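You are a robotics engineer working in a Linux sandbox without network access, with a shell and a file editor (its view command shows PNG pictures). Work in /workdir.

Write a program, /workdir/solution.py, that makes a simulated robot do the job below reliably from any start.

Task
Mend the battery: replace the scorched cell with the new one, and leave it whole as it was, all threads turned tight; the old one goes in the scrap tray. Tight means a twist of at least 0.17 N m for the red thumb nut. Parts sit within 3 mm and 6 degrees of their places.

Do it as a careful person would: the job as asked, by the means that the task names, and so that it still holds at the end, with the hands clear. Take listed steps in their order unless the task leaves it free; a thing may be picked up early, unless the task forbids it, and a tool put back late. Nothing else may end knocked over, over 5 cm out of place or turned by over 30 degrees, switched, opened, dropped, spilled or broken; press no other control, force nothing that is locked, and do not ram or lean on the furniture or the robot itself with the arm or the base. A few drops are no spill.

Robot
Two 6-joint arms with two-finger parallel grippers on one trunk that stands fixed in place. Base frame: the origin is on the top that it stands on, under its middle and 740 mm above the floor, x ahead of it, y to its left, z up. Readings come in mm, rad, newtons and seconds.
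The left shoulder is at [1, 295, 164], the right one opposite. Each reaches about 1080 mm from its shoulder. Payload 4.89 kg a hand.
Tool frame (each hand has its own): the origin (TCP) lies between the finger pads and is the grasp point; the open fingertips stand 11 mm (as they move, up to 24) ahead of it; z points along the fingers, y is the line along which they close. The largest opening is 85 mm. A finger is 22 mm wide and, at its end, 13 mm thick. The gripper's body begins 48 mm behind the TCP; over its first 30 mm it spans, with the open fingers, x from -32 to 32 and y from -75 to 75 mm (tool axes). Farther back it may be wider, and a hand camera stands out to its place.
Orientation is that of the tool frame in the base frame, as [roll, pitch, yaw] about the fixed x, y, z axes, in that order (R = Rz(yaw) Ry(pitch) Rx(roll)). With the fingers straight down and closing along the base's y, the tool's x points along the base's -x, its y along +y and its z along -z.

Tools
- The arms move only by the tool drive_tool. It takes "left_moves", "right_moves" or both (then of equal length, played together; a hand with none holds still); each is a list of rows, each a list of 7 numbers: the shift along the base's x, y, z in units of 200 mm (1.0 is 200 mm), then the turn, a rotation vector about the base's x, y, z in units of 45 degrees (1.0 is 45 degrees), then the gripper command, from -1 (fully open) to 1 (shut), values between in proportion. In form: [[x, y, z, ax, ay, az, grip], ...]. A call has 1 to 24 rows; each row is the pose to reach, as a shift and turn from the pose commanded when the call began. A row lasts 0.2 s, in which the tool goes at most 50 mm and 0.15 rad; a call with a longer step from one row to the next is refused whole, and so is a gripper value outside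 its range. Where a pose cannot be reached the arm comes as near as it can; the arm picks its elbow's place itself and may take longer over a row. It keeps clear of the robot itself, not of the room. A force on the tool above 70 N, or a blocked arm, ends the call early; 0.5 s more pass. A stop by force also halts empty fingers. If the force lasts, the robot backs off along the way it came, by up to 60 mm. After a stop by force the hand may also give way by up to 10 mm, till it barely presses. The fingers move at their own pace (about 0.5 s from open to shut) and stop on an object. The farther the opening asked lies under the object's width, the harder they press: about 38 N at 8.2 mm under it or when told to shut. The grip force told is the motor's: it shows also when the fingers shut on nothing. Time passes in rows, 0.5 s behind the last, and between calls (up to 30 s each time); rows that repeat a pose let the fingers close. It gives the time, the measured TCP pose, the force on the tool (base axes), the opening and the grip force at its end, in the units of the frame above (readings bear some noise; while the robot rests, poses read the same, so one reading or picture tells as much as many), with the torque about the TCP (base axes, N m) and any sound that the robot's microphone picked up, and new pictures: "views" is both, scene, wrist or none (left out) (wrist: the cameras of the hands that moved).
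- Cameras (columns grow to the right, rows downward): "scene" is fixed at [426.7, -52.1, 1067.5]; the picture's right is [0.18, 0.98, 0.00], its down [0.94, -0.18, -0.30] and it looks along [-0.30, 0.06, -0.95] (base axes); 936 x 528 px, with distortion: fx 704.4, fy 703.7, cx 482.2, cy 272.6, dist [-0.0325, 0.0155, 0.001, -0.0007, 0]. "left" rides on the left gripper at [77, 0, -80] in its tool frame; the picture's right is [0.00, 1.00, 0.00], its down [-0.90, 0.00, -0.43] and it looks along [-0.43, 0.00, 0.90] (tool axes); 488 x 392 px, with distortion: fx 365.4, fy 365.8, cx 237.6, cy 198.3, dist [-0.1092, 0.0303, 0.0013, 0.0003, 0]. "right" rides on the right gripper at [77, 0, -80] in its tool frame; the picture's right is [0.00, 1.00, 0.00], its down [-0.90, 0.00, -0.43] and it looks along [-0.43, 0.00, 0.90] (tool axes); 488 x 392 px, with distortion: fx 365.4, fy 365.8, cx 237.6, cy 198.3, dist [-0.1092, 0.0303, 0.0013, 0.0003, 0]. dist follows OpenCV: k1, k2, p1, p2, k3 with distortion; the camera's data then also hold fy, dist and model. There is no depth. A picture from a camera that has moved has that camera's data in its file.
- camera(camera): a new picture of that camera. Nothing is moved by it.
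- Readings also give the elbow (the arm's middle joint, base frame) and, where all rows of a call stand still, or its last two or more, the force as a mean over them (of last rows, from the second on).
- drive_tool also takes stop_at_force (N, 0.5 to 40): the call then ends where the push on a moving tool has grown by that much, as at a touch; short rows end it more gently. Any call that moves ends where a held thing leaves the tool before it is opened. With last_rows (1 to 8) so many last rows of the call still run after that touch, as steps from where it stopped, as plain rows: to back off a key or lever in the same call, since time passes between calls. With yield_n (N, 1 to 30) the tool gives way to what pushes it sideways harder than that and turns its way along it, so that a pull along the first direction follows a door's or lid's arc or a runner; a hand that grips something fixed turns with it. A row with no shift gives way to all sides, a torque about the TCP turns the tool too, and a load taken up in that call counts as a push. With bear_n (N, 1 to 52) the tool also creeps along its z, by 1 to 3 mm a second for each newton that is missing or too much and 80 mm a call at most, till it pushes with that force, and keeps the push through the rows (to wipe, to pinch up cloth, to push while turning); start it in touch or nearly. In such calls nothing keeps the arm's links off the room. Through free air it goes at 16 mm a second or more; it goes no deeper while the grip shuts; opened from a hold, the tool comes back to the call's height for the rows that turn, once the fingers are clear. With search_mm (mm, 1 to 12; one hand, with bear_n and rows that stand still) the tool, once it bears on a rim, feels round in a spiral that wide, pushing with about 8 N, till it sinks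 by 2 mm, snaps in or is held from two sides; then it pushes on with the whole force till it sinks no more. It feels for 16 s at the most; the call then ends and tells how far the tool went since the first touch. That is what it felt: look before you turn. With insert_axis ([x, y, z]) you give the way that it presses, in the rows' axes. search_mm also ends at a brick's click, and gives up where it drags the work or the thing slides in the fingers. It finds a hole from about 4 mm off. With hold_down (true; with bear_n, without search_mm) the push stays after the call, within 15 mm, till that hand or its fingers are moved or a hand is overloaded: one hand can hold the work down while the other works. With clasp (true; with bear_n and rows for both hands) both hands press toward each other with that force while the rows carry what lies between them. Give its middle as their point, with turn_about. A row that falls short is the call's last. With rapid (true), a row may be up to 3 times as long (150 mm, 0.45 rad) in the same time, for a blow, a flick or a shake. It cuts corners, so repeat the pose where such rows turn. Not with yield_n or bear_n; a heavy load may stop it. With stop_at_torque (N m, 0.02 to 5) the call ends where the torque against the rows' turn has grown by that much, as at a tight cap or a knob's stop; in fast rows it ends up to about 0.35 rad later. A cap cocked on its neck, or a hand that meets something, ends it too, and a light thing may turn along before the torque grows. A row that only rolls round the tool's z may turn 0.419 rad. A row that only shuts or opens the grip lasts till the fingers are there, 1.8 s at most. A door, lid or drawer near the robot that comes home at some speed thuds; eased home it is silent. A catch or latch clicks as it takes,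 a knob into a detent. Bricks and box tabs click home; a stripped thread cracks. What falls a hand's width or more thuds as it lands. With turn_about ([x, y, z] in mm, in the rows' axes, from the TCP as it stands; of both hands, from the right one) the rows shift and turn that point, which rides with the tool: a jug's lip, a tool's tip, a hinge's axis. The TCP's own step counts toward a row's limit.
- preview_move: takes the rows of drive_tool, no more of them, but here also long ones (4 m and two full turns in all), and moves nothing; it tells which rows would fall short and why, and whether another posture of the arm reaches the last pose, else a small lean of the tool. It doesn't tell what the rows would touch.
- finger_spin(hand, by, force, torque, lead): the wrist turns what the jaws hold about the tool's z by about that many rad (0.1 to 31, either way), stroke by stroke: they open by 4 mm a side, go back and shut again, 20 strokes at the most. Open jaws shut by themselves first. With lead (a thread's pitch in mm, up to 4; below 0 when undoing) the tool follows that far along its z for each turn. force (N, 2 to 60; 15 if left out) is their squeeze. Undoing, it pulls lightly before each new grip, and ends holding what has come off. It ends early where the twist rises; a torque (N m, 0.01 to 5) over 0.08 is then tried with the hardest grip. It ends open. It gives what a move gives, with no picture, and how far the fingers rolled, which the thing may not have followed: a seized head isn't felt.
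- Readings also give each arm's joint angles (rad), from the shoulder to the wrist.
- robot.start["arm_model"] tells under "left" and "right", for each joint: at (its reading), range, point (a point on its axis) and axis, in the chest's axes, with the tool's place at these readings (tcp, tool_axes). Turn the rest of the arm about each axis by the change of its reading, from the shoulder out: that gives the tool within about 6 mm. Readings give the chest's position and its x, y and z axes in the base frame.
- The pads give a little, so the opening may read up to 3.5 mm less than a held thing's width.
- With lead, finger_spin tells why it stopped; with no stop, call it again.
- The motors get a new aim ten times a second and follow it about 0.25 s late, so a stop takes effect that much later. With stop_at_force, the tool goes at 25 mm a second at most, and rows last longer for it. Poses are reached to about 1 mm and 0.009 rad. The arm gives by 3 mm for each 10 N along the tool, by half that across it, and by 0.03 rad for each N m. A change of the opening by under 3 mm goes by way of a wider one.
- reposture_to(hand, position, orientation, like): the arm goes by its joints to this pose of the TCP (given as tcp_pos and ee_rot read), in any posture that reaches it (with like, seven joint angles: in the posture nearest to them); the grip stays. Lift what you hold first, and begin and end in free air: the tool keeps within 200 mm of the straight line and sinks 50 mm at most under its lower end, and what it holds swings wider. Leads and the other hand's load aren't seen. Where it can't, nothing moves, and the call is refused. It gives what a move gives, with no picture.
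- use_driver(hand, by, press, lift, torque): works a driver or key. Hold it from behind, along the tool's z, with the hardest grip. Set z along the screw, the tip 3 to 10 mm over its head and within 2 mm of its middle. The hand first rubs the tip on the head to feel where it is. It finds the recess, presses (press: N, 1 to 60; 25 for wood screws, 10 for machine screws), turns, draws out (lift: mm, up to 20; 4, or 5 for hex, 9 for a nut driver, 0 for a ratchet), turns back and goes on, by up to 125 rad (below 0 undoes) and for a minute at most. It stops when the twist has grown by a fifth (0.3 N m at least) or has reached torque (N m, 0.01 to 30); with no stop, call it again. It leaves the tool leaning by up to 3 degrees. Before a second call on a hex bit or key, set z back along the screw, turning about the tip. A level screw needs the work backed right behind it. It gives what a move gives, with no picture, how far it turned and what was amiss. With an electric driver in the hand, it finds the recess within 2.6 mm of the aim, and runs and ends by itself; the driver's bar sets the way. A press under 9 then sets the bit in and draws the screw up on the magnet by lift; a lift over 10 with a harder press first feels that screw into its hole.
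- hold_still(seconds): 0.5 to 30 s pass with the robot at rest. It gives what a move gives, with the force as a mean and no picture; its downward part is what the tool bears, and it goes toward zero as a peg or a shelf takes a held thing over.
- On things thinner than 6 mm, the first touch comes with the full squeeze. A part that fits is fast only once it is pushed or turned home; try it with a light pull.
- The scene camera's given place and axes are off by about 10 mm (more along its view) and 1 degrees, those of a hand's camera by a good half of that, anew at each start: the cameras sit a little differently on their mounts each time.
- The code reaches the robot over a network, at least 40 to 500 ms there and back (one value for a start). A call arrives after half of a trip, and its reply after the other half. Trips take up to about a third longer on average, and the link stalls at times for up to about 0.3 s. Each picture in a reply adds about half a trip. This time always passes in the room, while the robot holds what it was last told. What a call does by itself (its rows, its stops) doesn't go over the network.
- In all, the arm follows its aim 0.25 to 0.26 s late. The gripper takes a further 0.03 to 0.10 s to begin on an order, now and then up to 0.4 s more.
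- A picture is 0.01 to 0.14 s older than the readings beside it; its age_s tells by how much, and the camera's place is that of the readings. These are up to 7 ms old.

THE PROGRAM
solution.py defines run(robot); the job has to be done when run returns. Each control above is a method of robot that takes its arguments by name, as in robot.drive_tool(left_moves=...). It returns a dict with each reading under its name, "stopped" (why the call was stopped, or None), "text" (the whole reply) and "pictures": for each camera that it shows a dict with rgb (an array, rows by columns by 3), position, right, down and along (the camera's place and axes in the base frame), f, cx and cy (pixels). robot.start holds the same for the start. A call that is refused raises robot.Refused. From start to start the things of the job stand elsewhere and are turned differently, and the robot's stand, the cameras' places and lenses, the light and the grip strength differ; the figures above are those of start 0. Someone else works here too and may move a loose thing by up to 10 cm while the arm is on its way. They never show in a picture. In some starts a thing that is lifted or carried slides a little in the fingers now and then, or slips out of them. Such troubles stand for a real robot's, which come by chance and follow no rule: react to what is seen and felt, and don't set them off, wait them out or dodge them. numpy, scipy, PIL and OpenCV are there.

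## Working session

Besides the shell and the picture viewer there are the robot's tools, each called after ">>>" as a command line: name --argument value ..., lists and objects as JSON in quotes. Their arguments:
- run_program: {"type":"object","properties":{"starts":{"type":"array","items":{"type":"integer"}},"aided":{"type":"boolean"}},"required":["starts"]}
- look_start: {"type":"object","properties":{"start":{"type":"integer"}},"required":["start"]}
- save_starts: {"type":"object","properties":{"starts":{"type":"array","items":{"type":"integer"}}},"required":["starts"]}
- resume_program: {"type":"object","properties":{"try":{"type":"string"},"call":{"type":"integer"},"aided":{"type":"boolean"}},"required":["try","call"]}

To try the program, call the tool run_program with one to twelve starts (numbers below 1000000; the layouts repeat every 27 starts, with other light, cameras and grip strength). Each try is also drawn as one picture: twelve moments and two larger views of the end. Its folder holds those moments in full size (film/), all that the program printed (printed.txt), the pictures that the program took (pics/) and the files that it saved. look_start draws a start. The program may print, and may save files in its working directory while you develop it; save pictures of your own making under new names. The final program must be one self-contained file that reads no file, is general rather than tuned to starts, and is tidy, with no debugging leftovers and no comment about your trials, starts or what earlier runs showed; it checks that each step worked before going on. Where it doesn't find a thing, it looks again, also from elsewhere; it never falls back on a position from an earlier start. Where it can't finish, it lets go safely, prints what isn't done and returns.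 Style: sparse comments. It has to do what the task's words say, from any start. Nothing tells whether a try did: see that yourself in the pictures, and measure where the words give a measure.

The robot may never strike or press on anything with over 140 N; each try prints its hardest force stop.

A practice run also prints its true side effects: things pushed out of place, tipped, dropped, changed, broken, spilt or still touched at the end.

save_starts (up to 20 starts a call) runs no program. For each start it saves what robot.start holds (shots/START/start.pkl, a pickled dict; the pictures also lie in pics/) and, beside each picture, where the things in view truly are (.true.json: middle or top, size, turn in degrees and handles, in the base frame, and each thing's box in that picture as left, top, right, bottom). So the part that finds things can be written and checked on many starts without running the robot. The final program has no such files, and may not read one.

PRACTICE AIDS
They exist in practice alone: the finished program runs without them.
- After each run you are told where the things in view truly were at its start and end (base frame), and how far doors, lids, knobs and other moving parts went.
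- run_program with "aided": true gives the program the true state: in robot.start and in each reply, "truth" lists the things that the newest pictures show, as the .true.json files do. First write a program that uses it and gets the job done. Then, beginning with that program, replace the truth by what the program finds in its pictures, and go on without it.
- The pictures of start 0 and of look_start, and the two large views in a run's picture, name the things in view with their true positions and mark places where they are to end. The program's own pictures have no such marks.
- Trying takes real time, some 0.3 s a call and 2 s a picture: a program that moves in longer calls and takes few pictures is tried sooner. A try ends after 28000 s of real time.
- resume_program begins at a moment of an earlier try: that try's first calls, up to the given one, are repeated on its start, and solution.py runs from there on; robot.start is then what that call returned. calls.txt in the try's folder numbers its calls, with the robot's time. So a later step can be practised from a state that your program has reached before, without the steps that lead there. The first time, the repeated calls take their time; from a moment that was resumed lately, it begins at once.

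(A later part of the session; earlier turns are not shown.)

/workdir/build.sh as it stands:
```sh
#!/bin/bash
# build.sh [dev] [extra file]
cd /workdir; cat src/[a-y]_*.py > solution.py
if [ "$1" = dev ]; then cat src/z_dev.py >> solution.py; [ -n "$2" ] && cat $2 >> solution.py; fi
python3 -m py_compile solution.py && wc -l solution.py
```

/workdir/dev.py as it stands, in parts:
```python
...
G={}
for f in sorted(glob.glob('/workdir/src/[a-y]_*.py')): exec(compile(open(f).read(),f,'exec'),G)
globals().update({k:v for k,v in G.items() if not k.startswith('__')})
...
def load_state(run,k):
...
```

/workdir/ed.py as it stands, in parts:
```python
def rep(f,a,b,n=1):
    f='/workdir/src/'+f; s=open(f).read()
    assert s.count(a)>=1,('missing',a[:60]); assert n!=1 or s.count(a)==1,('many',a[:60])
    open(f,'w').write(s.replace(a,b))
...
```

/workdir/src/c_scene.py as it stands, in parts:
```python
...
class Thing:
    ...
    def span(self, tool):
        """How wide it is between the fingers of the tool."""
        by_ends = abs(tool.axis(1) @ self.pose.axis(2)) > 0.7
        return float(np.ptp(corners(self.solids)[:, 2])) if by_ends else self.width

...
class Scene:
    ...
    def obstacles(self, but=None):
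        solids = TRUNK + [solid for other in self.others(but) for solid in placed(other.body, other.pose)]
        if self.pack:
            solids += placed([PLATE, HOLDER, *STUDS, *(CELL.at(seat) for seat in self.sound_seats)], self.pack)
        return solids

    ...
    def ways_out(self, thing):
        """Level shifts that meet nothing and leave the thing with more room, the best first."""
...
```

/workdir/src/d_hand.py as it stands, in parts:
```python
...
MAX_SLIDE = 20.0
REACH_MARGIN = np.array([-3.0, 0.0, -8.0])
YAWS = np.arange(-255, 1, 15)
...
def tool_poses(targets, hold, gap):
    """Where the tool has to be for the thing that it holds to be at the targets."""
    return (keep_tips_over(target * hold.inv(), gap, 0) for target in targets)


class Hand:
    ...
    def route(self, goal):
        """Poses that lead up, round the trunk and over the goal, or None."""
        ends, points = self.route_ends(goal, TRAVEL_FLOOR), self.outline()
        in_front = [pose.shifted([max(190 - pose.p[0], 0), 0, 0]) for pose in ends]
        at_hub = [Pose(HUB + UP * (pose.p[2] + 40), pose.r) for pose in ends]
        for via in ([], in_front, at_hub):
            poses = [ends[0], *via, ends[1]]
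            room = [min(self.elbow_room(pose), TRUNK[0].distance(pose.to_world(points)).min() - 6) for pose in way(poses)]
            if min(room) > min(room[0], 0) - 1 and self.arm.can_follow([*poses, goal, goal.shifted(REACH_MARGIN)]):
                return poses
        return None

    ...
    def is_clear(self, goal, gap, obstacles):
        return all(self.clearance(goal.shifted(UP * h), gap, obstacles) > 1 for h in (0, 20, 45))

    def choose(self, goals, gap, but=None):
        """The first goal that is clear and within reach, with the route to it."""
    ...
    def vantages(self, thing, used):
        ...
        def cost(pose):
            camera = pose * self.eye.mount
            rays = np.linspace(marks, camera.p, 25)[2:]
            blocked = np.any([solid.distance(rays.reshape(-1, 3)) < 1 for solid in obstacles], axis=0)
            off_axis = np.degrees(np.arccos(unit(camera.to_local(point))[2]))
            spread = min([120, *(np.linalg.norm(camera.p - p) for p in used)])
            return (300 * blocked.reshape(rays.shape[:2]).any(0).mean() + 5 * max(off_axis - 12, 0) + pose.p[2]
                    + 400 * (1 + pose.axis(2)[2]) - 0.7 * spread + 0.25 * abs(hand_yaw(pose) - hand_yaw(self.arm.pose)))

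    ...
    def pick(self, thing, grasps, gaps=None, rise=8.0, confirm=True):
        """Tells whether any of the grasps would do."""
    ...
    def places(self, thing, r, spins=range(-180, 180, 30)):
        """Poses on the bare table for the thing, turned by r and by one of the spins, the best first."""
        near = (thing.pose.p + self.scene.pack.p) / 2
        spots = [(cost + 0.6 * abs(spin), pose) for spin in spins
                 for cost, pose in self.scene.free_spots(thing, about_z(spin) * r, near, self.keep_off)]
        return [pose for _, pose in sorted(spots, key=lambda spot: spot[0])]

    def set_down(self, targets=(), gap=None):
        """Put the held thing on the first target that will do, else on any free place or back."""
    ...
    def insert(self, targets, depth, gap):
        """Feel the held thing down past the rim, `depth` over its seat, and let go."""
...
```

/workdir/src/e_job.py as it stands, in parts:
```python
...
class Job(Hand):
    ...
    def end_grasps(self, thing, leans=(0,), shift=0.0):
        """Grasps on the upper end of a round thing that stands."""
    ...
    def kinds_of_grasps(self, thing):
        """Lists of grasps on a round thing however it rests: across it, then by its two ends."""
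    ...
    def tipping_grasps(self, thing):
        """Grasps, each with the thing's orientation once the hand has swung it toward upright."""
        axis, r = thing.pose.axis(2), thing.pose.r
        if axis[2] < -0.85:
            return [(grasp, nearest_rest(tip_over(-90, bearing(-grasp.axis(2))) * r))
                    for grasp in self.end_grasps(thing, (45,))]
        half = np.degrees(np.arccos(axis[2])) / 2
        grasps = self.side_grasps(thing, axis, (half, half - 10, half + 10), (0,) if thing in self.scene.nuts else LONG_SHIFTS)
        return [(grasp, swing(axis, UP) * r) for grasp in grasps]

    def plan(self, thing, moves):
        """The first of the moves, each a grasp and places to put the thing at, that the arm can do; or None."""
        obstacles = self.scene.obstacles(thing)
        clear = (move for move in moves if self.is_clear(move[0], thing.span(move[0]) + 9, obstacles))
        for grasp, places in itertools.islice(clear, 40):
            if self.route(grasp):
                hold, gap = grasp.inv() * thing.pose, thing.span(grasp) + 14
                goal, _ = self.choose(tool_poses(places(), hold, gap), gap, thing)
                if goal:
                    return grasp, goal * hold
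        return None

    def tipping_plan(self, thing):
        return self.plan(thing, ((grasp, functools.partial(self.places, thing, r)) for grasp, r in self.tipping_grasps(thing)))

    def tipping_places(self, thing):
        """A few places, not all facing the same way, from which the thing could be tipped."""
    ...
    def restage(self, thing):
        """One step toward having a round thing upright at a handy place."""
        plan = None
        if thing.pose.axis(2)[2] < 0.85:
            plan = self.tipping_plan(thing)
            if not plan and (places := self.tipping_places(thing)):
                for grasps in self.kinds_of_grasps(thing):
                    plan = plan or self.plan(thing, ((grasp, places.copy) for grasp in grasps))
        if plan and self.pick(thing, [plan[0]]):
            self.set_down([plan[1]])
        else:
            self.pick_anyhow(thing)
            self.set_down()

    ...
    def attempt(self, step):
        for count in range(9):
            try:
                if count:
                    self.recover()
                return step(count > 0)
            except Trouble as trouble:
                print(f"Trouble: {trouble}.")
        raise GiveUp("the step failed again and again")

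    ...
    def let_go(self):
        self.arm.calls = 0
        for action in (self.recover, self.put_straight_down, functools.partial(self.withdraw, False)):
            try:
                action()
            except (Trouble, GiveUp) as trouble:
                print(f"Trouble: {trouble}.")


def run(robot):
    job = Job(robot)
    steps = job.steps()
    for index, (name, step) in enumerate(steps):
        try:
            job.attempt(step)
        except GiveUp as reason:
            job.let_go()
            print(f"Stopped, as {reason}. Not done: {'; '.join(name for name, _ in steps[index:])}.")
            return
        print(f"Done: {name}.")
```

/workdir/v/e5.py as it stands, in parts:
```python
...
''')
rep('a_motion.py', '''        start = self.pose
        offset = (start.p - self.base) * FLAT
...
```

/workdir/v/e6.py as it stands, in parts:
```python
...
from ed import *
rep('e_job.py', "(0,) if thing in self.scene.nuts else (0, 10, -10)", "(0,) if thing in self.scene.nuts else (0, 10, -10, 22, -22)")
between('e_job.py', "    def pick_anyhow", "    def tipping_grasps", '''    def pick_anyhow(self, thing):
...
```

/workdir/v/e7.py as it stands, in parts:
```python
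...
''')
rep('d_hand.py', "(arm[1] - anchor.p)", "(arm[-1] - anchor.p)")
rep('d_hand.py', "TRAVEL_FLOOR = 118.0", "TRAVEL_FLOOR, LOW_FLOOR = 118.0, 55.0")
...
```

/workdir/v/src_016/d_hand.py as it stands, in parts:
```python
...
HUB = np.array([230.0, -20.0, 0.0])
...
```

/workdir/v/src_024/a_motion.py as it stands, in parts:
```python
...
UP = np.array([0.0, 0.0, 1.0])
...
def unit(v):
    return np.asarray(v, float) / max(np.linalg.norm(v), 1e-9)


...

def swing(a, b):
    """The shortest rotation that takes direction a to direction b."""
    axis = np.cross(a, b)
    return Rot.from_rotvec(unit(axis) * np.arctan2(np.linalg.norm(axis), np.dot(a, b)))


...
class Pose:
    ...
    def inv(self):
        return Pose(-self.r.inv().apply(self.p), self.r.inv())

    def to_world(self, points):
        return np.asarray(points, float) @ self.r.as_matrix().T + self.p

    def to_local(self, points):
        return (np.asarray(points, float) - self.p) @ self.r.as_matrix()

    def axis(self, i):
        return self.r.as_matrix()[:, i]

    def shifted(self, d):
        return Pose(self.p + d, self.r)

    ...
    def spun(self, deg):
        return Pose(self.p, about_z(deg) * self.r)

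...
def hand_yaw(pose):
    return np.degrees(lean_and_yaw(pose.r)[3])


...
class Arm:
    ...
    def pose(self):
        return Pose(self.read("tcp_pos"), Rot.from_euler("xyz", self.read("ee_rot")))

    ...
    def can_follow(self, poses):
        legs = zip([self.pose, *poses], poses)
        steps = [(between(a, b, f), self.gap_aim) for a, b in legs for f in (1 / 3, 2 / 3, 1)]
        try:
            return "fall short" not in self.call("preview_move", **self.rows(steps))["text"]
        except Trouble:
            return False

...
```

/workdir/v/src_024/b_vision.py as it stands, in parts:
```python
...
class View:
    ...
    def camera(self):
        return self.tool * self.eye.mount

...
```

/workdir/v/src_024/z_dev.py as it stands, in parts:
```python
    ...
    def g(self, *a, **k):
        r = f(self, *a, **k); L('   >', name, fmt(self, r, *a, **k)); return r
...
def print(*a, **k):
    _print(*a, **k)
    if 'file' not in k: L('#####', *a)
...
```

```bash
cd /workdir; cat > v/t1.py <<'E'
import sys; sys.path.insert(0,'/workdir')
from dev import *
for run,k,i,p,ax in (('027_start43',9,0,[229.6,19.5,12.7],[-.44,.42,.8]),('027_start46',10,1,[152.9,50.5,12.7],[-.6,-.04,.8]),('027_start47',10,1,[247.6,142.3,12.7],[.59,.12,.8])):
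    job=load_state(run,k); nut=job.scene.nuts[i]; nut.pose=Pose(p,swing(UP,unit(ax)))
    obst=job.scene.obstacles(nut)
    for gs in job.kinds_of_grasps(nut):
        ok=[g for g in gs if job.is_clear(g,nut.span(g)+9,obst) and job.route(g)]
        print(run,len(gs),len(ok),[(round(hand_yaw(g)),g.p.round(),g.axis(2).round(2)) for g in ok[:3]])
    gs=[g for g in job.end_grasps(nut,(0,20))]
    ok=[g for g in gs if job.is_clear(g,nut.span(g)+9,obst) and job.route(g)]
    print('  end',len(gs),len(ok),[(round(hand_yaw(g)),g.p.round(),g.axis(1).round(2), nut.pose.to_local(g.to_world([0,0,24])).round(1)) for g in ok[:6]])
    print('  ways',[w.round() for w in job.scene.ways_out(nut)[:4]])
E
python3 v/t1.py; cat v/mc.py | head -60
```

```text
027_start43 60 12 [(-44, array([233.,  17.,  28.]), array([-0.25,  0.24, -0.94])), (-224, array([233.,  17.,  28.]), array([-0.25,  0.24, -0.94])), (-44, array([237.,  13.,  28.]), array([-0.25,  0.24, -0.94]))]
  end 54 4 [(-32, array([227.,  24.,  31.]), array([-0.53, -0.83,  0.14]), array([-0.8, -0.2, -5.1])), (-18, array([228.,  25.,  34.]), array([-0.33, -0.9 ,  0.29]), array([ 0.2, -2.2, -2.7])), (-198, array([228.,  25.,  34.]), array([ 0.33,  0.9 , -0.29]), array([ 0.2, -2.2, -2.7])), (-212, array([227.,  24.,  31.]), array([ 0.53,  0.83, -0.14]), array([-0.8, -0.2, -5.1]))]
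  ways [array([ 20., -35.,   0.]), array([ 10., -39.,   0.]), array([ 14., -14.,   0.]), array([ 28., -28.,   0.])]
027_start46 60 6 [(4, array([167.,  51.,  28.]), array([-0.34, -0.02, -0.94])), (-176, array([167.,  51.,  28.]), array([-0.34, -0.02, -0.94])), (4, array([167.,  51.,  27.]), array([-0.64, -0.04, -0.77]))]
  end 54 0 []
  ways [array([19., -5.,  0.]), array([ 39., -10.,   0.]), array([40.,  0.,  0.]), array([20.,  0.,  0.])]
027_start47 60 22 [(-169, array([248., 142.,  31.]), array([-0.,  0., -1.])), (11, array([248., 142.,  31.]), array([ 0., -0., -1.])), (-169, array([253., 143.,  31.]), array([-0.,  0., -1.]))]
  end 54 11 [(-15, array([256., 144.,  34.]), array([-0.17, -0.95,  0.27]), array([-5.2, -1.1, -1.9])), (-180, array([256., 144.,  30.]), array([-0.04,  0.99, -0.12]), array([-3.4, -0.7, -4.4])), (0, array([256., 144.,  30.]), array([ 0.04, -0.99,  0.12]), array([-3.4, -0.7, -4.4])), (-195, array([256., 144.,  34.]), array([ 0.17,  0.95, -0.27]), array([-5.2, -1.1, -1.9])), (-148, array([259., 146.,  29.]), array([-0.44,  0.88,  0.19]), array([-7.2, -2.5, -2.3])), (-165, array([252., 143.,  29.]), array([-0.25,  0.97,  0.04]), array([ 2. ,  0.6, -7.1]))]
  ways [array([ 28., -28.,   0.]), array([ 20., -35.,   0.]), array([ 10., -39.,   0.]), array([19., -5.,  0.])]
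import sys; sys.path.insert(0,'/workdir')
from dev import *
from multiprocessing import Pool
def sample(job,thing,rng):
    sc=job.scene; obst=sc.obstacles(thing)
    while True:
        ang=rng.uniform(0,360)
        r=about_z(ang)*(ON_SIDE if thing not in sc.nuts else [ON_SIDE,ON_SIDE,FLIP,Rot.identity(),tip_over(37,0)][rng.integers(5)])
        p=sc.pack.p+[rng.uniform(-60,150),rng.uniform(-170,230),0]
        if p[0]<20: continue
        loc=sc.pack.to_local(p); floor=6 if abs(loc[0])<75 and abs(loc[1])<100 else 0
        p[2]=floor+thing.rest_height(r)+0.3
        pts=r.apply(np.vstack([s.surface(4) for s in thing.solids]))
        room=lambda p: min(s.distance(pts+p).min() for s in obst if s.corners[:,2].max()>floor+1)
        if room(p)<0.5 or (sc.tray.pose and np.all(np.abs(sc.tray.pose.to_local(p))<(50,65,99))): continue
        d=heading(rng.uniform(0,360))
        for i in range(100):
            if room(p+d*1.5)<0.3: return Pose(p,r)
            p=p+d*1.5
            loc=sc.pack.to_local(p)
            if (6 if abs(loc[0])<75 and abs(loc[1])<100 else 0)!=floor: break
def feasible(job,thing,grasps,gap):
    ob=job.scene.obstacles(thing)
    return any(all(job.clearance(g.shifted(UP*h),gap,ob)>1 for h in (0,20,45)) for g in grasps)
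def cases(n):
    rng=np.random.default_rng(n); s=100+n%10
    if s==104: s=103
    k,name=[(3,'nut'),(6,'old'),(7,'new'),(9,'nut')][n%4]
    job=load_state(f'023_start{s}',k); sc=job.scene
    thing={'nut':sc.nuts[1 if k==3 else 0],'old':sc.old,'new':sc.new}[name]
    thing.pose=sample(job,thing,rng)
    ob=sc.obstacles(thing); pts=thing.pose.to_world(np.vstack([s.surface(4) for s in thing.solids]))
    o=min((s for s in ob if s.corners[:,2].max()>pts[:,2].min()+1),key=lambda s:s.distance(pts).min())
    who='trunk' if o in TRUNK else next((t.name for t in sc.others(thing) if any(np.allclose(b.pose.p,o.pose.p) for b in placed(t.body,t.pose))),'pack')
    return job,thing,who
def one(n):
    job,thing,who=cases(n)
    ok=feasible(job,thing,job.any_grasps(thing),thing.width+9)
    if not ok and hasattr(job,'lengthwise_grasps') and abs(thing.pose.axis(2)[2])<0.3:
        thing.width=thing.length; ok=2*feasible(job,thing,job.lengthwise_grasps(thing),thing.width+9)
    return n,thing.name=='nut',round(abs(thing.pose.axis(2)[2]),1),who,int(ok),thing.pose.p.round()
if __name__=='__main__':
    with Pool(2) as p: R=p.map(one,range(int(sys.argv[1])))
    import collections
    c=collections.defaultdict(list)
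    for n,nut,z,who,ok,_ in R: c[('nut' if nut else 'cell',z,who)].append(ok)
    for k in sorted(c): print(k,len(c[k]),'direct',c[k].count(1),'lengthwise',c[k].count(2),'none',c[k].count(0))
    print('total',np.mean([r[4]>0 for r in R])); pickle.dump(R,open('/workdir/v/mc.pkl','wb'))
```

```bash
cd /workdir; cp -r src v/src_027; cat > v/e1.py <<'E'
import sys; sys.path.insert(0,'/workdir')
from ed import rep
rep('a_motion.py','''def swing(a, b):
    """The shortest rotation that takes direction a to direction b."""
    axis = np.cross(a, b)
    return Rot.from_rotvec(unit(axis) * np.arctan2(np.linalg.norm(axis), np.dot(a, b)))
''','''def angle_between(a, b):
    return np.degrees(np.arctan2(np.linalg.norm(np.cross(a, b)), np.dot(a, b)))


def swing(a, b):
    """The shortest rotation that takes direction a to direction b."""
    return Rot.from_rotvec(unit(np.cross(a, b)) * np.radians(angle_between(a, b)))
''')
rep('d_hand.py','off_axis = np.degrees(np.arccos(unit(camera.to_local(point))[2]))','off_axis = angle_between(camera.axis(2), point - camera.p)')
rep('e_job.py','half = np.degrees(np.arccos(axis[2])) / 2','half = angle_between(axis, UP) / 2')
rep('d_hand.py','''        at_hub = [Pose(HUB + UP * (pose.p[2] + 40), pose.r) for pose in ends]
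''','''        at_hub = [Pose(HUB + UP * (pose.p[2] + 40), pose.r) for pose in ends]
        beyond = goal.shifted(REACH_MARGIN).spun(ROLL_MARGIN * np.sign(hand_yaw(goal) - YAWS.mean()))
''')
rep('d_hand.py','self.arm.can_follow([*poses, goal, goal.shifted(REACH_MARGIN)])','self.arm.can_follow([*poses, goal, beyond])')
rep('d_hand.py','REACH_MARGIN = np.array([-3.0, 0.0, -8.0])','REACH_MARGIN, ROLL_MARGIN = np.array([-3.0, 0.0, -8.0]), 4.0')
rep('e_job.py','''                hold, gap = grasp.inv() * thing.pose, thing.span(grasp) + 14
                goal, _ = self.choose(tool_poses(places(), hold, gap), gap, thing)
                if goal:
                    return grasp, goal * hold
''','''                targets, gap = places(), thing.span(grasp) + 14
                if self.choose(tool_poses(targets, grasp.inv() * thing.pose, gap), gap, thing)[0]:
                    return grasp, targets
''')
rep('e_job.py','''        plan = None
        if thing.pose.axis(2)[2] < 0.85:
            plan = self.tipping_plan(thing)
            if not plan and (places := self.tipping_places(thing)):
                for grasps in self.kinds_of_grasps(thing):
                    plan = plan or self.plan(thing, ((grasp, places.copy) for grasp in grasps))
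        if plan and self.pick(thing, [plan[0]]):
            self.set_down([plan[1]])
''','''        tilt = angle_between(thing.pose.axis(2), UP)
        plan = tilt > 30 and self.tipping_plan(thing)
        if not plan and tilt > 50 and (places := self.tipping_places(thing)):
            for grasps in self.kinds_of_grasps(thing):
                plan = plan or self.plan(thing, ((grasp, places.copy) for grasp in grasps))
        if plan and self.pick(thing, [plan[0]]):
            self.set_down(plan[1])
''')
rep('e_job.py','''            except Trouble as trouble:
                print(f"Trouble: {trouble}.")
        raise GiveUp''','''            except (Trouble, ValueError, cv2.error) as trouble:
                print(f"Trouble: {trouble}.")
        raise GiveUp''')
rep('e_job.py','''            except (Trouble, GiveUp) as trouble:
''','''            except Exception as trouble:
''')
rep('e_job.py','''        except GiveUp as reason:
            job.let_go()
            print(f"Stopped, as {reason}. Not done''','''        except Exception as reason:
            job.let_go()
            print(f"Stopped: {reason}. Not done''')
E
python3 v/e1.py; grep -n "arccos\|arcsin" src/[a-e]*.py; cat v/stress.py
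```

```text
src/c_scene.py:88:    ahead = heading(bearing(centre - base) - np.degrees(np.arcsin(133 / radius)))
src/c_scene.py:95:    rise = np.arctan2(reach[2], reach @ ahead) + np.arccos((425 ** 2 + length ** 2 - 392 ** 2) / (2 * 425 * length))
STRESS=0.35; DEV_TIME=1800; quick()
```

```bash
cd /workdir; grep -v preview runs/027_start46/log.txt | grep -n -E "#####|locate" | sed -n 1,60p | cut -c1-230 | grep -n -i "scorch\|tray"; ls runs/027_start46/film | head -20
```

```text
13:213: 523.7 ##### Done: find the scorched cell.
14:220: 539.4    > locate ('scrap tray', True, '[ 84.1 120.1  15. ] z[0. 0. 1.] yaw 176', 'TRUE', [([83.0, 121.0, 4.0], 86.0, None), ([83.0, 121.0, 15.0], 86.0, 0)])
15:236: 571.0 ##### INJECTED drop ['scorched cell', 6, 3, 0.7892911580350804] [ 81.4 124.7 125.2]
17:246: 581.2    > locate ('scrap tray', True, '[ 82.4 120.5  15. ] z[0. 0. 1.] yaw 176', 'TRUE', [([83.0, 121.0, 4.0], 86.0, None), ([83.0, 121.0, 15.0], 86.0, 0)])
18:256: 596.8    > locate ('scorched cell', True, '[114.9  85.3  36.4] z[0. 0. 1.] yaw 24', 'TRUE', [([115.0, 85.0, 37.0], 109.0, 0)])
19:257: 596.8 ##### Done: put the scorched cell in the scrap tray.
00_0s.png
01_39s.png
02_66s.png
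03_101s.png
04_151s.png
05_234s.png
06_294s.png
07_416s.png
08_576s.png
09_750s.png
10_833s.png
11_938s.png
```

```bash
cd /workdir; ./build.sh dev v/stress.py
```

```text
1704 solution.py
```

>>> run_program --starts '[43,46,47,51,52,53,56,58,60,61]' --aided true

```text
start 43: the program ran to its end; ended at 611 s after 312 calls; force stops 0; side effects: none; picture: runs/028_start43/film.png
truly, at the start (base frame, mm): green cell middle [154.0, -128.0, 45.0], turned 90.0 degrees; green cell middle [154.0, -104.0, 45.0], turned 90.0 degrees; green cell middle [154.0, -80.0, 45.0], turned 90.0 degrees; green cell middle [154.0, -56.0, 45.0], turned 90.0 degrees; new cell middle [120.0, 57.0, 33.0], turned 157.0 degrees; green cell middle [106.0, -32.0, 45.0], turned 90.0 degrees; orange pack lid middle [130.0, -80.0, 91.0], turned 90.0 degrees; red thumb nut middle [130.0, -120.0, 92.0], turned 90.0 degrees; red thumb nut middle [130.0, -40.0, 92.0], turned 90.0 degrees; scorched cell middle [154.0, -32.0, 45.0], turned 90.0 degrees
truly, at the end (base frame, mm): green cell middle [154.0, -129.0, 45.0], turned 90.0 degrees; green cell middle [154.0, -105.0, 45.0], turned 91.0 degrees; green cell middle [154.0, -81.0, 45.0], turned 90.0 degrees; green cell middle [154.0, -57.0, 45.0], turned 91.0 degrees; new cell middle [154.0, -33.0, 45.0], turned 117.0 degrees; green cell middle [105.0, -33.0, 45.0], turned 91.0 degrees; orange pack lid middle [130.0, -81.0, 91.0], turned 90.0 degrees; red thumb nut middle [130.0, -121.0, 98.0], turned 142.0 degrees; red thumb nut middle [129.0, -41.0, 98.0], turned 157.0 degrees; scorched cell middle [50.0, 179.0, 37.0], turned 129.0 degrees; scrap tray top [49.0, 181.0, 4.0], turned 115.0 degrees; cell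 holder middle [129.0, -81.0, 54.0], turned 90.0 degrees; scrap tray middle [49.0, 181.0, 15.0], turned 115.0 degrees
Done: find the pack.
Done: get the new cell ready.
Done: take the first nut off.
Done: take the second nut off.
Done: take the lid off.
Done: find the scorched cell.
Done: put the scorched cell in the scrap tray.
Done: put the new cell in.
INJECTED drop ['lid', 8, 3, 0.8983747210993613] [130.6 -78.7 140.5]
Trouble: the held thing has slipped.
Done: put the lid on.
Done: screw the first nut tight.
Done: screw the second nut tight.
Done: check the first nut again.
Done: withdraw the hand.

start 46: the program ran to its end; ended at 782 s after 364 calls; force stops 0; side effects: none; picture: runs/028_start46/film.png
truly, at the start (base frame, mm): green cell middle [154.0, -128.0, 45.0], turned 90.0 degrees; green cell middle [154.0, -104.0, 45.0], turned 90.0 degrees; green cell middle [154.0, -80.0, 45.0], turned 90.0 degrees; green cell middle [154.0, -56.0, 45.0], turned 90.0 degrees; new cell middle [87.0, -264.0, 33.0], turned 153.0 degrees; green cell middle [106.0, -56.0, 45.0], turned 90.0 degrees; green cell middle [106.0, -32.0, 45.0], turned 90.0 degrees; orange pack lid middle [130.0, -80.0, 91.0], turned 90.0 degrees; red thumb nut middle [130.0, -120.0, 92.0], turned 90.0 degrees; red thumb nut middle [130.0, -40.0, 92.0], turned 90.0 degrees; scorched cell middle [154.0, -32.0, 45.0], turned 90.0 degrees; scrap tray top [83.0, 121.0, 4.0], turned 86.0 degrees
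truly, at the end (base frame, mm): green cell middle [153.0, -128.0, 45.0], turned 89.0 degrees; green cell middle [153.0, -103.0, 45.0], turned 90.0 degrees; green cell middle [154.0, -79.0, 45.0], turned 90.0 degrees; green cell middle [153.0, -55.0, 45.0], turned 90.0 degrees; new cell middle [154.0, -31.0, 45.0], turned 83.0 degrees; green cell middle [105.0, -55.0, 45.0], turned 90.0 degrees; green cell middle [105.0, -31.0, 45.0], turned 90.0 degrees; orange pack lid middle [129.0, -80.0, 91.0], turned 90.0 degrees; red thumb nut middle [129.0, -119.0, 98.0], turned 132.0 degrees; red thumb nut middle [129.0, -39.0, 98.0], turned 120.0 degrees; scorched cell middle [82.0, 125.0, 13.0], turned 73.0 degrees; scrap tray top [82.0, 121.0, 4.0], turned 86.0 degrees; cell holder middle [129.0, -79.0, 54.0], turned 90.0 degrees; scrap tray middle [82.0, 121.0, 15.0], turned 86.0 degrees
Done: find the pack.
Done: get the new cell ready.
Done: take the first nut off.
INJECTED drop ['nut', 3, 1, 0.1712227966823803] [178.  -90.4 144.1]
Trouble: the held thing has slipped.
Done: take the second nut off.
Done: take the lid off.
Done: find the scorched cell.
INJECTED drop ['scorched cell', 6, 3, 0.7892911580350804] [ 83.2 125.3  96.6]
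Trouble: the held thing has slipped.
Done: put the scorched cell in the scrap tray.
Done: put the new cell in.
Done: put the lid on.
Done: screw the first nut tight.
Done: screw the second nut tight.
Done: check the first nut again.
Done: withdraw the hand.

start 47: the program ran to its end; ended at 876 s after 475 calls; force stops 0; side effects: none; picture: runs/028_start47/film.png
truly, at the start (base frame, mm): green cell middle [154.0, -78.0, 45.0], turned 90.0 degrees; green cell middle [154.0, -54.0, 45.0], turned 90.0 degrees; green cell middle [154.0, -30.0, 45.0], turned 90.0 degrees; green cell middle [154.0, -6.0, 45.0], turned 90.0 degrees; new cell middle [75.0, -190.0, 33.0], turned 20.0 degrees; green cell middle [106.0, -78.0, 45.0], turned 90.0 degrees; green cell middle [106.0, -54.0, 45.0], turned 90.0 degrees; orange pack lid middle [130.0, -30.0, 91.0], turned 90.0 degrees; red thumb nut middle [130.0, -70.0, 92.0], turned 90.0 degrees; red thumb nut middle [130.0, 10.0, 92.0], turned 90.0 degrees; scorched cell middle [154.0, 18.0, 45.0], turned 90.0 degrees; scrap tray top [126.0, 175.0, 4.0], turned 91.0 degrees
truly, at the end (base frame, mm): green cell middle [154.0, -79.0, 45.0], turned 89.0 degrees; green cell middle [154.0, -55.0, 45.0], turned 89.0 degrees; green cell middle [154.0, -31.0, 45.0], turned 90.0 degrees; green cell middle [154.0, -7.0, 45.0], turned 90.0 degrees; new cell middle [154.0, 17.0, 45.0], turned -21.0 degrees; green cell middle [105.0, -79.0, 45.0], turned 89.0 degrees; green cell middle [106.0, -55.0, 45.0], turned 89.0 degrees; orange pack lid middle [131.0, -30.0, 91.0], turned 89.0 degrees; red thumb nut middle [129.0, -71.0, 98.0], turned 143.0 degrees; red thumb nut middle [130.0, 9.0, 98.0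], turned 7.0 degrees; scorched cell middle [127.0, 174.0, 37.0], turned 130.0 degrees; scrap tray top [126.0, 175.0, 4.0], turned 91.0 degrees; cell holder middle [130.0, -31.0, 54.0], turned 90.0 degrees; scrap tray middle [126.0, 175.0, 15.0], turned 91.0 degrees
Done: find the pack.
Done: get the new cell ready.
Done: take the first nut off.
Done: take the second nut off.
Done: take the lid off.
Done: find the scorched cell.
Done: put the scorched cell in the scrap tray.
Done: put the new cell in.
INJECTED drop ['lid', 8, 1, 0.278782789340241] [258.4 -33.3 154. ]
Trouble: the held thing has slipped.
Done: put the lid on.
Done: screw the first nut tight.
INJECTED drop ['nut', 10, 2, 0.3039328018623043] [142.5  35.1 144.2]
Trouble: the held thing has slipped.
Done: screw the second nut tight.
Done: check the first nut again.
Done: withdraw the hand.

start 51: the program ran to its end; ended at 851 s after 495 calls; force stops 0; side effects: bp scorched was dropped, not set down; picture: runs/028_start51/film.png
truly, at the start (base frame, mm): green cell middle [154.0, -128.0, 45.0], turned 90.0 degrees; green cell middle [154.0, -104.0, 45.0], turned 90.0 degrees; green cell middle [154.0, -80.0, 45.0], turned 90.0 degrees; green cell middle [154.0, -56.0, 45.0], turned 90.0 degrees; new cell middle [55.0, 55.0, 33.0], turned -22.0 degrees; orange pack lid middle [130.0, -80.0, 91.0], turned 90.0 degrees; red thumb nut middle [130.0, -120.0, 92.0], turned 90.0 degrees; red thumb nut middle [130.0, -40.0, 92.0], turned 90.0 degrees; scorched cell middle [154.0, -32.0, 45.0], turned 90.0 degrees; scrap tray top [125.0, 180.0, 4.0], turned 89.0 degrees
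truly, at the end (base frame, mm): green cell middle [155.0, -129.0, 45.0], turned 90.0 degrees; green cell middle [155.0, -104.0, 45.0], turned 90.0 degrees; green cell middle [155.0, -80.0, 45.0], turned 90.0 degrees; green cell middle [154.0, -56.0, 45.0], turned 91.0 degrees; new cell middle [154.0, -32.0, 45.0], turned -57.0 degrees; orange pack lid middle [131.0, -81.0, 91.0], turned 91.0 degrees; red thumb nut middle [131.0, -121.0, 98.0], turned 174.0 degrees; red thumb nut middle [130.0, -41.0, 98.0], turned 114.0 degrees; scorched cell middle [135.0, 160.0, 13.0], turned 179.0 degrees; scrap tray top [125.0, 179.0, 4.0], turned 89.0 degrees; cell holder middle [130.0, -81.0, 54.0], turned 90.0 degrees; scrap tray middle [125.0, 179.0, 15.0], turned 89.0 degrees
Done: find the pack.
INJECTED drop ['new cell', 1, 1, 0.46282753642219954] [ 55.8  60.9 120.8]
Trouble: the held thing has slipped.
Done: get the new cell ready.
Done: take the first nut off.
INJECTED drop ['nut', 3, 2, 0.5148613436146088] [ 255.4 -174.4   79.1]
Trouble: the held thing has slipped.
Done: take the second nut off.
Done: take the lid off.
Done: find the scorched cell.
INJECTED drop ['scorched cell', 6, 2, 0.8455730424278352] [124.9 183.3 185.7]
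Trouble: the held thing has slipped.
Done: put the scorched cell in the scrap tray.
INJECTED drop ['new cell', 7, 3, 0.9402162246503712] [156.3 -27.9 124.1]
Trouble: the held thing has slipped.
Done: put the new cell in.
Trouble: the held thing has slipped.
Trouble: the held thing has slipped.
Done: put the lid on.
INJECTED drop ['nut', 9, 3, 0.6405655805895593] [ 130.4 -120.4  132.9]
Trouble: the held thing has slipped.
Done: screw the first nut tight.
Trouble: the nut is not where it was.
Done: screw the second nut tight.
Done: check the first nut again.
Done: withdraw the hand.

start 52: the program ran to its end; ended at 725 s after 320 calls; force stops 0; side effects: none; picture: runs/028_start52/film.png
truly, at the start (base frame, mm): green cell middle [104.0, -178.0, 45.0], turned 90.0 degrees; green cell middle [104.0, -154.0, 45.0], turned 90.0 degrees; green cell middle [104.0, -130.0, 45.0], turned 90.0 degrees; green cell middle [104.0, -106.0, 45.0], turned 90.0 degrees; new cell middle [-21.0, -182.0, 33.0], turned -67.0 degrees; green cell middle [56.0, -106.0, 45.0], turned 90.0 degrees; green cell middle [56.0, -82.0, 45.0], turned 90.0 degrees; orange pack lid middle [80.0, -130.0, 91.0], turned 90.0 degrees; red thumb nut middle [80.0, -170.0, 92.0], turned 90.0 degrees; red thumb nut middle [80.0, -90.0, 92.0], turned 90.0 degrees; scorched cell middle [104.0, -82.0, 45.0], turned 90.0 degrees; scrap tray top [87.0, 142.0, 4.0], turned 78.0 degrees
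truly, at the end (base frame, mm): green cell middle [104.0, -179.0, 45.0], turned 89.0 degrees; green cell middle [104.0, -154.0, 45.0], turned 90.0 degrees; green cell middle [104.0, -130.0, 45.0], turned 91.0 degrees; green cell middle [103.0, -106.0, 45.0], turned 90.0 degrees; new cell middle [103.0, -83.0, 45.0], turned -91.0 degrees; green cell middle [55.0, -107.0, 45.0], turned 91.0 degrees; green cell middle [55.0, -83.0, 45.0], turned 91.0 degrees; orange pack lid middle [80.0, -131.0, 91.0], turned 90.0 degrees; red thumb nut middle [80.0, -171.0, 98.0], turned 148.0 degrees; red thumb nut middle [79.0, -91.0, 98.0], turned 166.0 degrees; scorched cell middle [89.0, 142.0, 37.0], turned 130.0 degrees; scrap tray top [87.0, 142.0, 4.0], turned 78.0 degrees; cell holder middle [80.0, -131.0, 54.0], turned 91.0 degrees; scrap tray middle [87.0, 142.0, 15.0], turned 78.0 degrees
Done: find the pack.
Done: get the new cell ready.
Done: take the first nut off.
INJECTED drop ['nut', 3, 3, 0.6538326048500275] [219.5   9.8  24.1]
Trouble: the held thing has slipped.
Done: take the second nut off.
Done: take the lid off.
Done: find the scorched cell.
Done: put the scorched cell in the scrap tray.
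Done: put the new cell in.
Done: put the lid on.
Done: screw the first nut tight.
Done: screw the second nut tight.
Done: check the first nut again.
Done: withdraw the hand.

start 53: the program ran to its end; ended at 1234 s after 587 calls; force stops 0; side effects: bp nut1 on the floor; picture: runs/028_start53/film.png
truly, at the start (base frame, mm): new cell middle [205.0, -8.0, 33.0], turned -149.0 degrees; orange pack lid middle [80.0, -130.0, 91.0], turned 90.0 degrees; red thumb nut middle [80.0, -170.0, 92.0], turned 90.0 degrees; red thumb nut middle [80.0, -90.0, 92.0], turned 90.0 degrees; scrap tray top [22.0, 144.0, 4.0], turned 104.0 degrees
truly, at the end (base frame, mm): green cell middle [104.0, -177.0, 45.0], turned 89.0 degrees; green cell middle [104.0, -153.0, 45.0], turned 90.0 degrees; green cell middle [105.0, -129.0, 45.0], turned 90.0 degrees; green cell middle [104.0, -105.0, 45.0], turned 90.0 degrees; new cell middle [205.0, -8.0, 33.0], turned -149.0 degrees; orange pack lid middle [80.0, -130.0, 91.0], turned 90.0 degrees; red thumb nut middle [176.0, -45.0, 8.0], turned 66.0 degrees; red thumb nut middle [322.0, -79.0, -732.0], turned 35.0 degrees; scorched cell middle [104.0, -81.0, 45.0], turned 90.0 degrees; scrap tray top [22.0, 144.0, 4.0], turned 104.0 degrees; cell holder middle [80.0, -129.0, 54.0], turned 90.0 degrees; scrap tray middle [22.0, 144.0, 15.0], turned 104.0 degrees
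Done: find the pack.
Done: get the new cell ready.
Done: take the first nut off.
INJECTED drop ['nut', 3, 2, 0.6391233413887787] [218.3  49.1  69.4]
Trouble: the held thing has slipped.
Trouble: the nut was not found.
Trouble: the nut was not found.
Trouble: the nut was not found.
Trouble: the nut was not found.
Trouble: the nut was not found.
Trouble: the nut was not found.
Trouble: the nut was not found.
Trouble: the nut was not found.
Stopped: the step failed again and again. Not done: take the second nut off; take the lid off; find the scorched cell; put the scorched cell in the scrap tray; put the new cell in; put the lid on; screw the first nut tight; screw the second nut tight; check the first nut again; withdraw the hand.

start 56: the program ran to its end; ended at 760 s after 437 calls; force stops 0; side effects: none; picture: runs/028_start56/film.png
truly, at the start (base frame, mm): green cell middle [154.0, -128.0, 45.0], turned 90.0 degrees; green cell middle [154.0, -104.0, 45.0], turned 90.0 degrees; green cell middle [154.0, -80.0, 45.0], turned 90.0 degrees; green cell middle [154.0, -56.0, 45.0], turned 90.0 degrees; new cell middle [154.0, 53.0, 9.0], turned 1.0 degrees; green cell middle [106.0, -56.0, 45.0], turned 90.0 degrees; green cell middle [106.0, -32.0, 45.0], turned 90.0 degrees; orange pack lid middle [130.0, -80.0, 91.0], turned 90.0 degrees; red thumb nut middle [130.0, -120.0, 92.0], turned 90.0 degrees; red thumb nut middle [130.0, -40.0, 92.0], turned 90.0 degrees; scorched cell middle [154.0, -32.0, 45.0], turned 90.0 degrees; scrap tray top [30.0, 169.0, 4.0], turned 110.0 degrees
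truly, at the end (base frame, mm): green cell middle [153.0, -128.0, 45.0], turned 91.0 degrees; green cell middle [153.0, -104.0, 45.0], turned 90.0 degrees; green cell middle [154.0, -80.0, 45.0], turned 89.0 degrees; green cell middle [154.0, -56.0, 45.0], turned 90.0 degrees; new cell middle [154.0, -32.0, 45.0], turned 18.0 degrees; green cell middle [105.0, -56.0, 45.0], turned 90.0 degrees; green cell middle [105.0, -31.0, 45.0], turned 89.0 degrees; orange pack lid middle [130.0, -80.0, 91.0], turned 90.0 degrees; red thumb nut middle [129.0, -120.0, 98.0], turned 52.0 degrees; red thumb nut middle [130.0, -40.0, 98.0], turned -166.0 degrees; scorched cell middle [30.0, 167.0, 37.0], turned 121.0 degrees; cell holder middle [129.0, -80.0, 54.0], turned 90.0 degrees
Done: find the pack.
Done: get the new cell ready.
Done: take the first nut off.
Done: take the second nut off.
INJECTED drop ['lid', 4, 2, 0.5617081317725654] [260.2 -68.2  76.7]
Trouble: the held thing has slipped.
Done: take the lid off.
Done: find the scorched cell.
INJECTED drop ['scorched cell', 6, 3, 0.39715549507544234] [ 28.4 172.3 137.6]
Trouble: the held thing has slipped.
Done: put the scorched cell in the scrap tray.
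Done: put the new cell in.
Done: put the lid on.
Done: screw the first nut tight.
Done: screw the second nut tight.
Done: check the first nut again.
Done: withdraw the hand.

start 58: the program ran to its end; ended at 1561 s after 750 calls; force stops 0; side effects: none; picture: runs/028_start58/film.png
truly, at the start (base frame, mm): green cell middle [104.0, -178.0, 45.0], turned 90.0 degrees; green cell middle [104.0, -154.0, 45.0], turned 90.0 degrees; green cell middle [104.0, -130.0, 45.0], turned 90.0 degrees; green cell middle [104.0, -106.0, 45.0], turned 90.0 degrees; new cell middle [153.0, -193.0, 39.0], turned 57.0 degrees; green cell middle [56.0, -106.0, 45.0], turned 90.0 degrees; green cell middle [56.0, -82.0, 45.0], turned 90.0 degrees; orange pack lid middle [80.0, -130.0, 91.0], turned 90.0 degrees; red thumb nut middle [80.0, -170.0, 92.0], turned 90.0 degrees; red thumb nut middle [80.0, -90.0, 92.0], turned 90.0 degrees; scorched cell middle [104.0, -82.0, 45.0], turned 90.0 degrees; scrap tray top [14.0, 138.0, 4.0], turned 92.0 degrees
truly, at the end (base frame, mm): green cell middle [104.0, -179.0, 45.0], turned 91.0 degrees; green cell middle [104.0, -155.0, 45.0], turned 91.0 degrees; green cell middle [104.0, -131.0, 45.0], turned 91.0 degrees; green cell middle [103.0, -106.0, 45.0], turned 91.0 degrees; new cell middle [104.0, -83.0, 45.0], turned 32.0 degrees; green cell middle [55.0, -107.0, 45.0], turned 91.0 degrees; green cell middle [55.0, -83.0, 45.0], turned 91.0 degrees; orange pack lid middle [79.0, -131.0, 91.0], turned 90.0 degrees; red thumb nut middle [80.0, -171.0, 98.0], turned -124.0 degrees; red thumb nut middle [87.0, -16.0, 8.0], turned -67.0 degrees; scorched cell middle [36.0, 157.0, 37.0], turned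 131.0 degrees; scrap tray top [14.0, 138.0, 4.0], turned 92.0 degrees; cell holder middle [79.0, -131.0, 54.0], turned 90.0 degrees; scrap tray middle [14.0, 138.0, 15.0], turned 92.0 degrees
Done: find the pack.
Done: get the new cell ready.
INJECTED drop ['nut', 2, 2, 0.8235550897746848] [159.6  -5.9  50.5]
Trouble: the held thing has slipped.
Done: take the first nut off.
INJECTED drop ['nut', 3, 2, 0.6748823985537344] [160.   -5.2  59.9]
Trouble: the held thing has slipped.
Done: take the second nut off.
Done: take the lid off.
Done: find the scorched cell.
Done: put the scorched cell in the scrap tray.
Done: put the new cell in.
Done: put the lid on.
Done: screw the first nut tight.
Trouble: the nut was out of reach.
Trouble: the nut was out of reach.
Trouble: the nut was out of reach.
Trouble: the nut was out of reach.
Trouble: the nut was out of reach.
Trouble: the nut was out of reach.
Trouble: the nut was out of reach.
Trouble: the nut was out of reach.
Trouble: the nut was out of reach.
Stopped: the step failed again and again. Not done: screw the second nut tight; check the first nut again; withdraw the hand.

start 60: the program ran to its end; ended at 849 s after 459 calls; force stops 0; side effects: none; picture: runs/028_start60/film.png
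truly, at the start (base frame, mm): green cell middle [154.0, -28.0, 45.0], turned 90.0 degrees; green cell middle [154.0, -4.0, 45.0], turned 90.0 degrees; green cell middle [154.0, 20.0, 45.0], turned 90.0 degrees; green cell middle [154.0, 44.0, 45.0], turned 90.0 degrees; new cell middle [173.0, 284.0, 33.0], turned 153.0 degrees; green cell middle [106.0, -28.0, 45.0], turned 90.0 degrees; orange pack lid middle [130.0, 20.0, 91.0], turned 90.0 degrees; red thumb nut middle [130.0, -20.0, 92.0], turned 90.0 degrees; red thumb nut middle [130.0, 60.0, 92.0], turned 90.0 degrees; scorched cell middle [154.0, 68.0, 45.0], turned 90.0 degrees; scrap tray top [11.0, 225.0, 4.0], turned 104.0 degrees; green sample tube middle [245.0, 563.0, 42.0], turned 90.0 degrees; purple sample tube middle [245.0, 619.0, 42.0], turned 90.0 degrees; red sample tube middle [245.0, 675.0, 42.0], turned 90.0 degrees; blue sample tube middle [245.0, 731.0, 42.0], turned 90.0 degrees; cell holder middle [130.0, 20.0, 54.0], turned 90.0 degrees
truly, at the end (base frame, mm): green cell middle [154.0, -29.0, 45.0], turned 90.0 degrees; green cell middle [153.0, -5.0, 45.0], turned 90.0 degrees; green cell middle [154.0, 20.0, 45.0], turned 90.0 degrees; green cell middle [154.0, 44.0, 45.0], turned 90.0 degrees; new cell middle [154.0, 68.0, 45.0], turned 174.0 degrees; green cell middle [105.0, -28.0, 45.0], turned 90.0 degrees; orange pack lid middle [130.0, 20.0, 91.0], turned 90.0 degrees; red thumb nut middle [129.0, -20.0, 98.0], turned 95.0 degrees; red thumb nut middle [130.0, 60.0, 98.0], turned 54.0 degrees; cell holder middle [130.0, 20.0, 54.0], turned 90.0 degrees
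Done: find the pack.
Done: get the new cell ready.
INJECTED drop ['nut', 2, 3, 0.5101096192760466] [ 130.  -108.6   23.9]
Trouble: the held thing has slipped.
Done: take the first nut off.
Done: take the second nut off.
INJECTED drop ['lid', 4, 2, 0.5830967980592379] [260.2  19.8  77.9]
Trouble: the held thing has slipped.
Done: take the lid off.
Done: find the scorched cell.
INJECTED drop ['scorched cell', 6, 3, 0.5594863419332247] [ 40.7 209.9 124.3]
Trouble: the held thing has slipped.
Done: put the scorched cell in the scrap tray.
Done: put the new cell in.
INJECTED drop ['lid', 8, 1, 0.4379297526986077] [257.5  18.1 153.4]
Trouble: the held thing has slipped.
Done: put the lid on.
Done: screw the first nut tight.
Done: screw the second nut tight.
Done: check the first nut again.
Done: withdraw the hand.

start 61: the program ran to its end; ended at 1114 s after 788 calls; force stops 0; side effects: none; picture: runs/028_start61/film.png
truly, at the start (base frame, mm): green cell middle [154.0, -128.0, 45.0], turned 90.0 degrees; green cell middle [154.0, -104.0, 45.0], turned 90.0 degrees; green cell middle [154.0, -80.0, 45.0], turned 90.0 degrees; green cell middle [154.0, -56.0, 45.0], turned 90.0 degrees; new cell middle [238.0, -108.0, 9.0], turned 86.0 degrees; green cell middle [106.0, -56.0, 45.0], turned 90.0 degrees; green cell middle [106.0, -32.0, 45.0], turned 90.0 degrees; orange pack lid middle [130.0, -80.0, 91.0], turned 90.0 degrees; red thumb nut middle [130.0, -120.0, 92.0], turned 90.0 degrees; red thumb nut middle [130.0, -40.0, 92.0], turned 90.0 degrees; scorched cell middle [154.0, -32.0, 45.0], turned 90.0 degrees; scrap tray top [106.0, 175.0, 4.0], turned 118.0 degrees
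truly, at the end (base frame, mm): green cell middle [153.0, -129.0, 45.0], turned 90.0 degrees; green cell middle [154.0, -105.0, 45.0], turned 90.0 degrees; green cell middle [153.0, -80.0, 45.0], turned 90.0 degrees; green cell middle [153.0, -56.0, 45.0], turned 90.0 degrees; new cell middle [153.0, -32.0, 45.0], turned 87.0 degrees; green cell middle [105.0, -57.0, 45.0], turned 90.0 degrees; green cell middle [105.0, -32.0, 45.0], turned 91.0 degrees; orange pack lid middle [130.0, -80.0, 91.0], turned 90.0 degrees; red thumb nut middle [129.0, -120.0, 98.0], turned -154.0 degrees; red thumb nut middle [129.0, -40.0, 98.0], turned -158.0 degrees; scorched cell middle [106.0, 174.0, 37.0], turned 130.0 degrees; scrap tray top [106.0, 175.0, 4.0], turned 118.0 degrees; cell holder middle [129.0, -80.0, 54.0], turned 90.0 degrees; scrap tray middle [106.0, 175.0, 15.0], turned 118.0 degrees
Done: find the pack.
Trouble: the held thing has slipped.
INJECTED drop ['new cell', 1, 3, 0.5146014521233577] [155.   84.8  94.1]
Trouble: the held thing has slipped.
Done: get the new cell ready.
INJECTED drop ['nut', 2, 3, 0.19907234468905383] [ 234.6 -144.9   26.9]
Trouble: the held thing has slipped.
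Trouble: the held thing has slipped.
Done: take the first nut off.
INJECTED drop ['nut', 3, 2, 0.8107263281222699] [ 264.2 -179.9   50.7]
Trouble: the held thing has slipped.
Done: take the second nut off.
Done: take the lid off.
Done: find the scorched cell.
Done: put the scorched cell in the scrap tray.
Done: put the new cell in.
Trouble: the held thing has slipped.
Done: put the lid on.
Done: screw the first nut tight.
Done: screw the second nut tight.
Done: check the first nut again.
Done: withdraw the hand.
```

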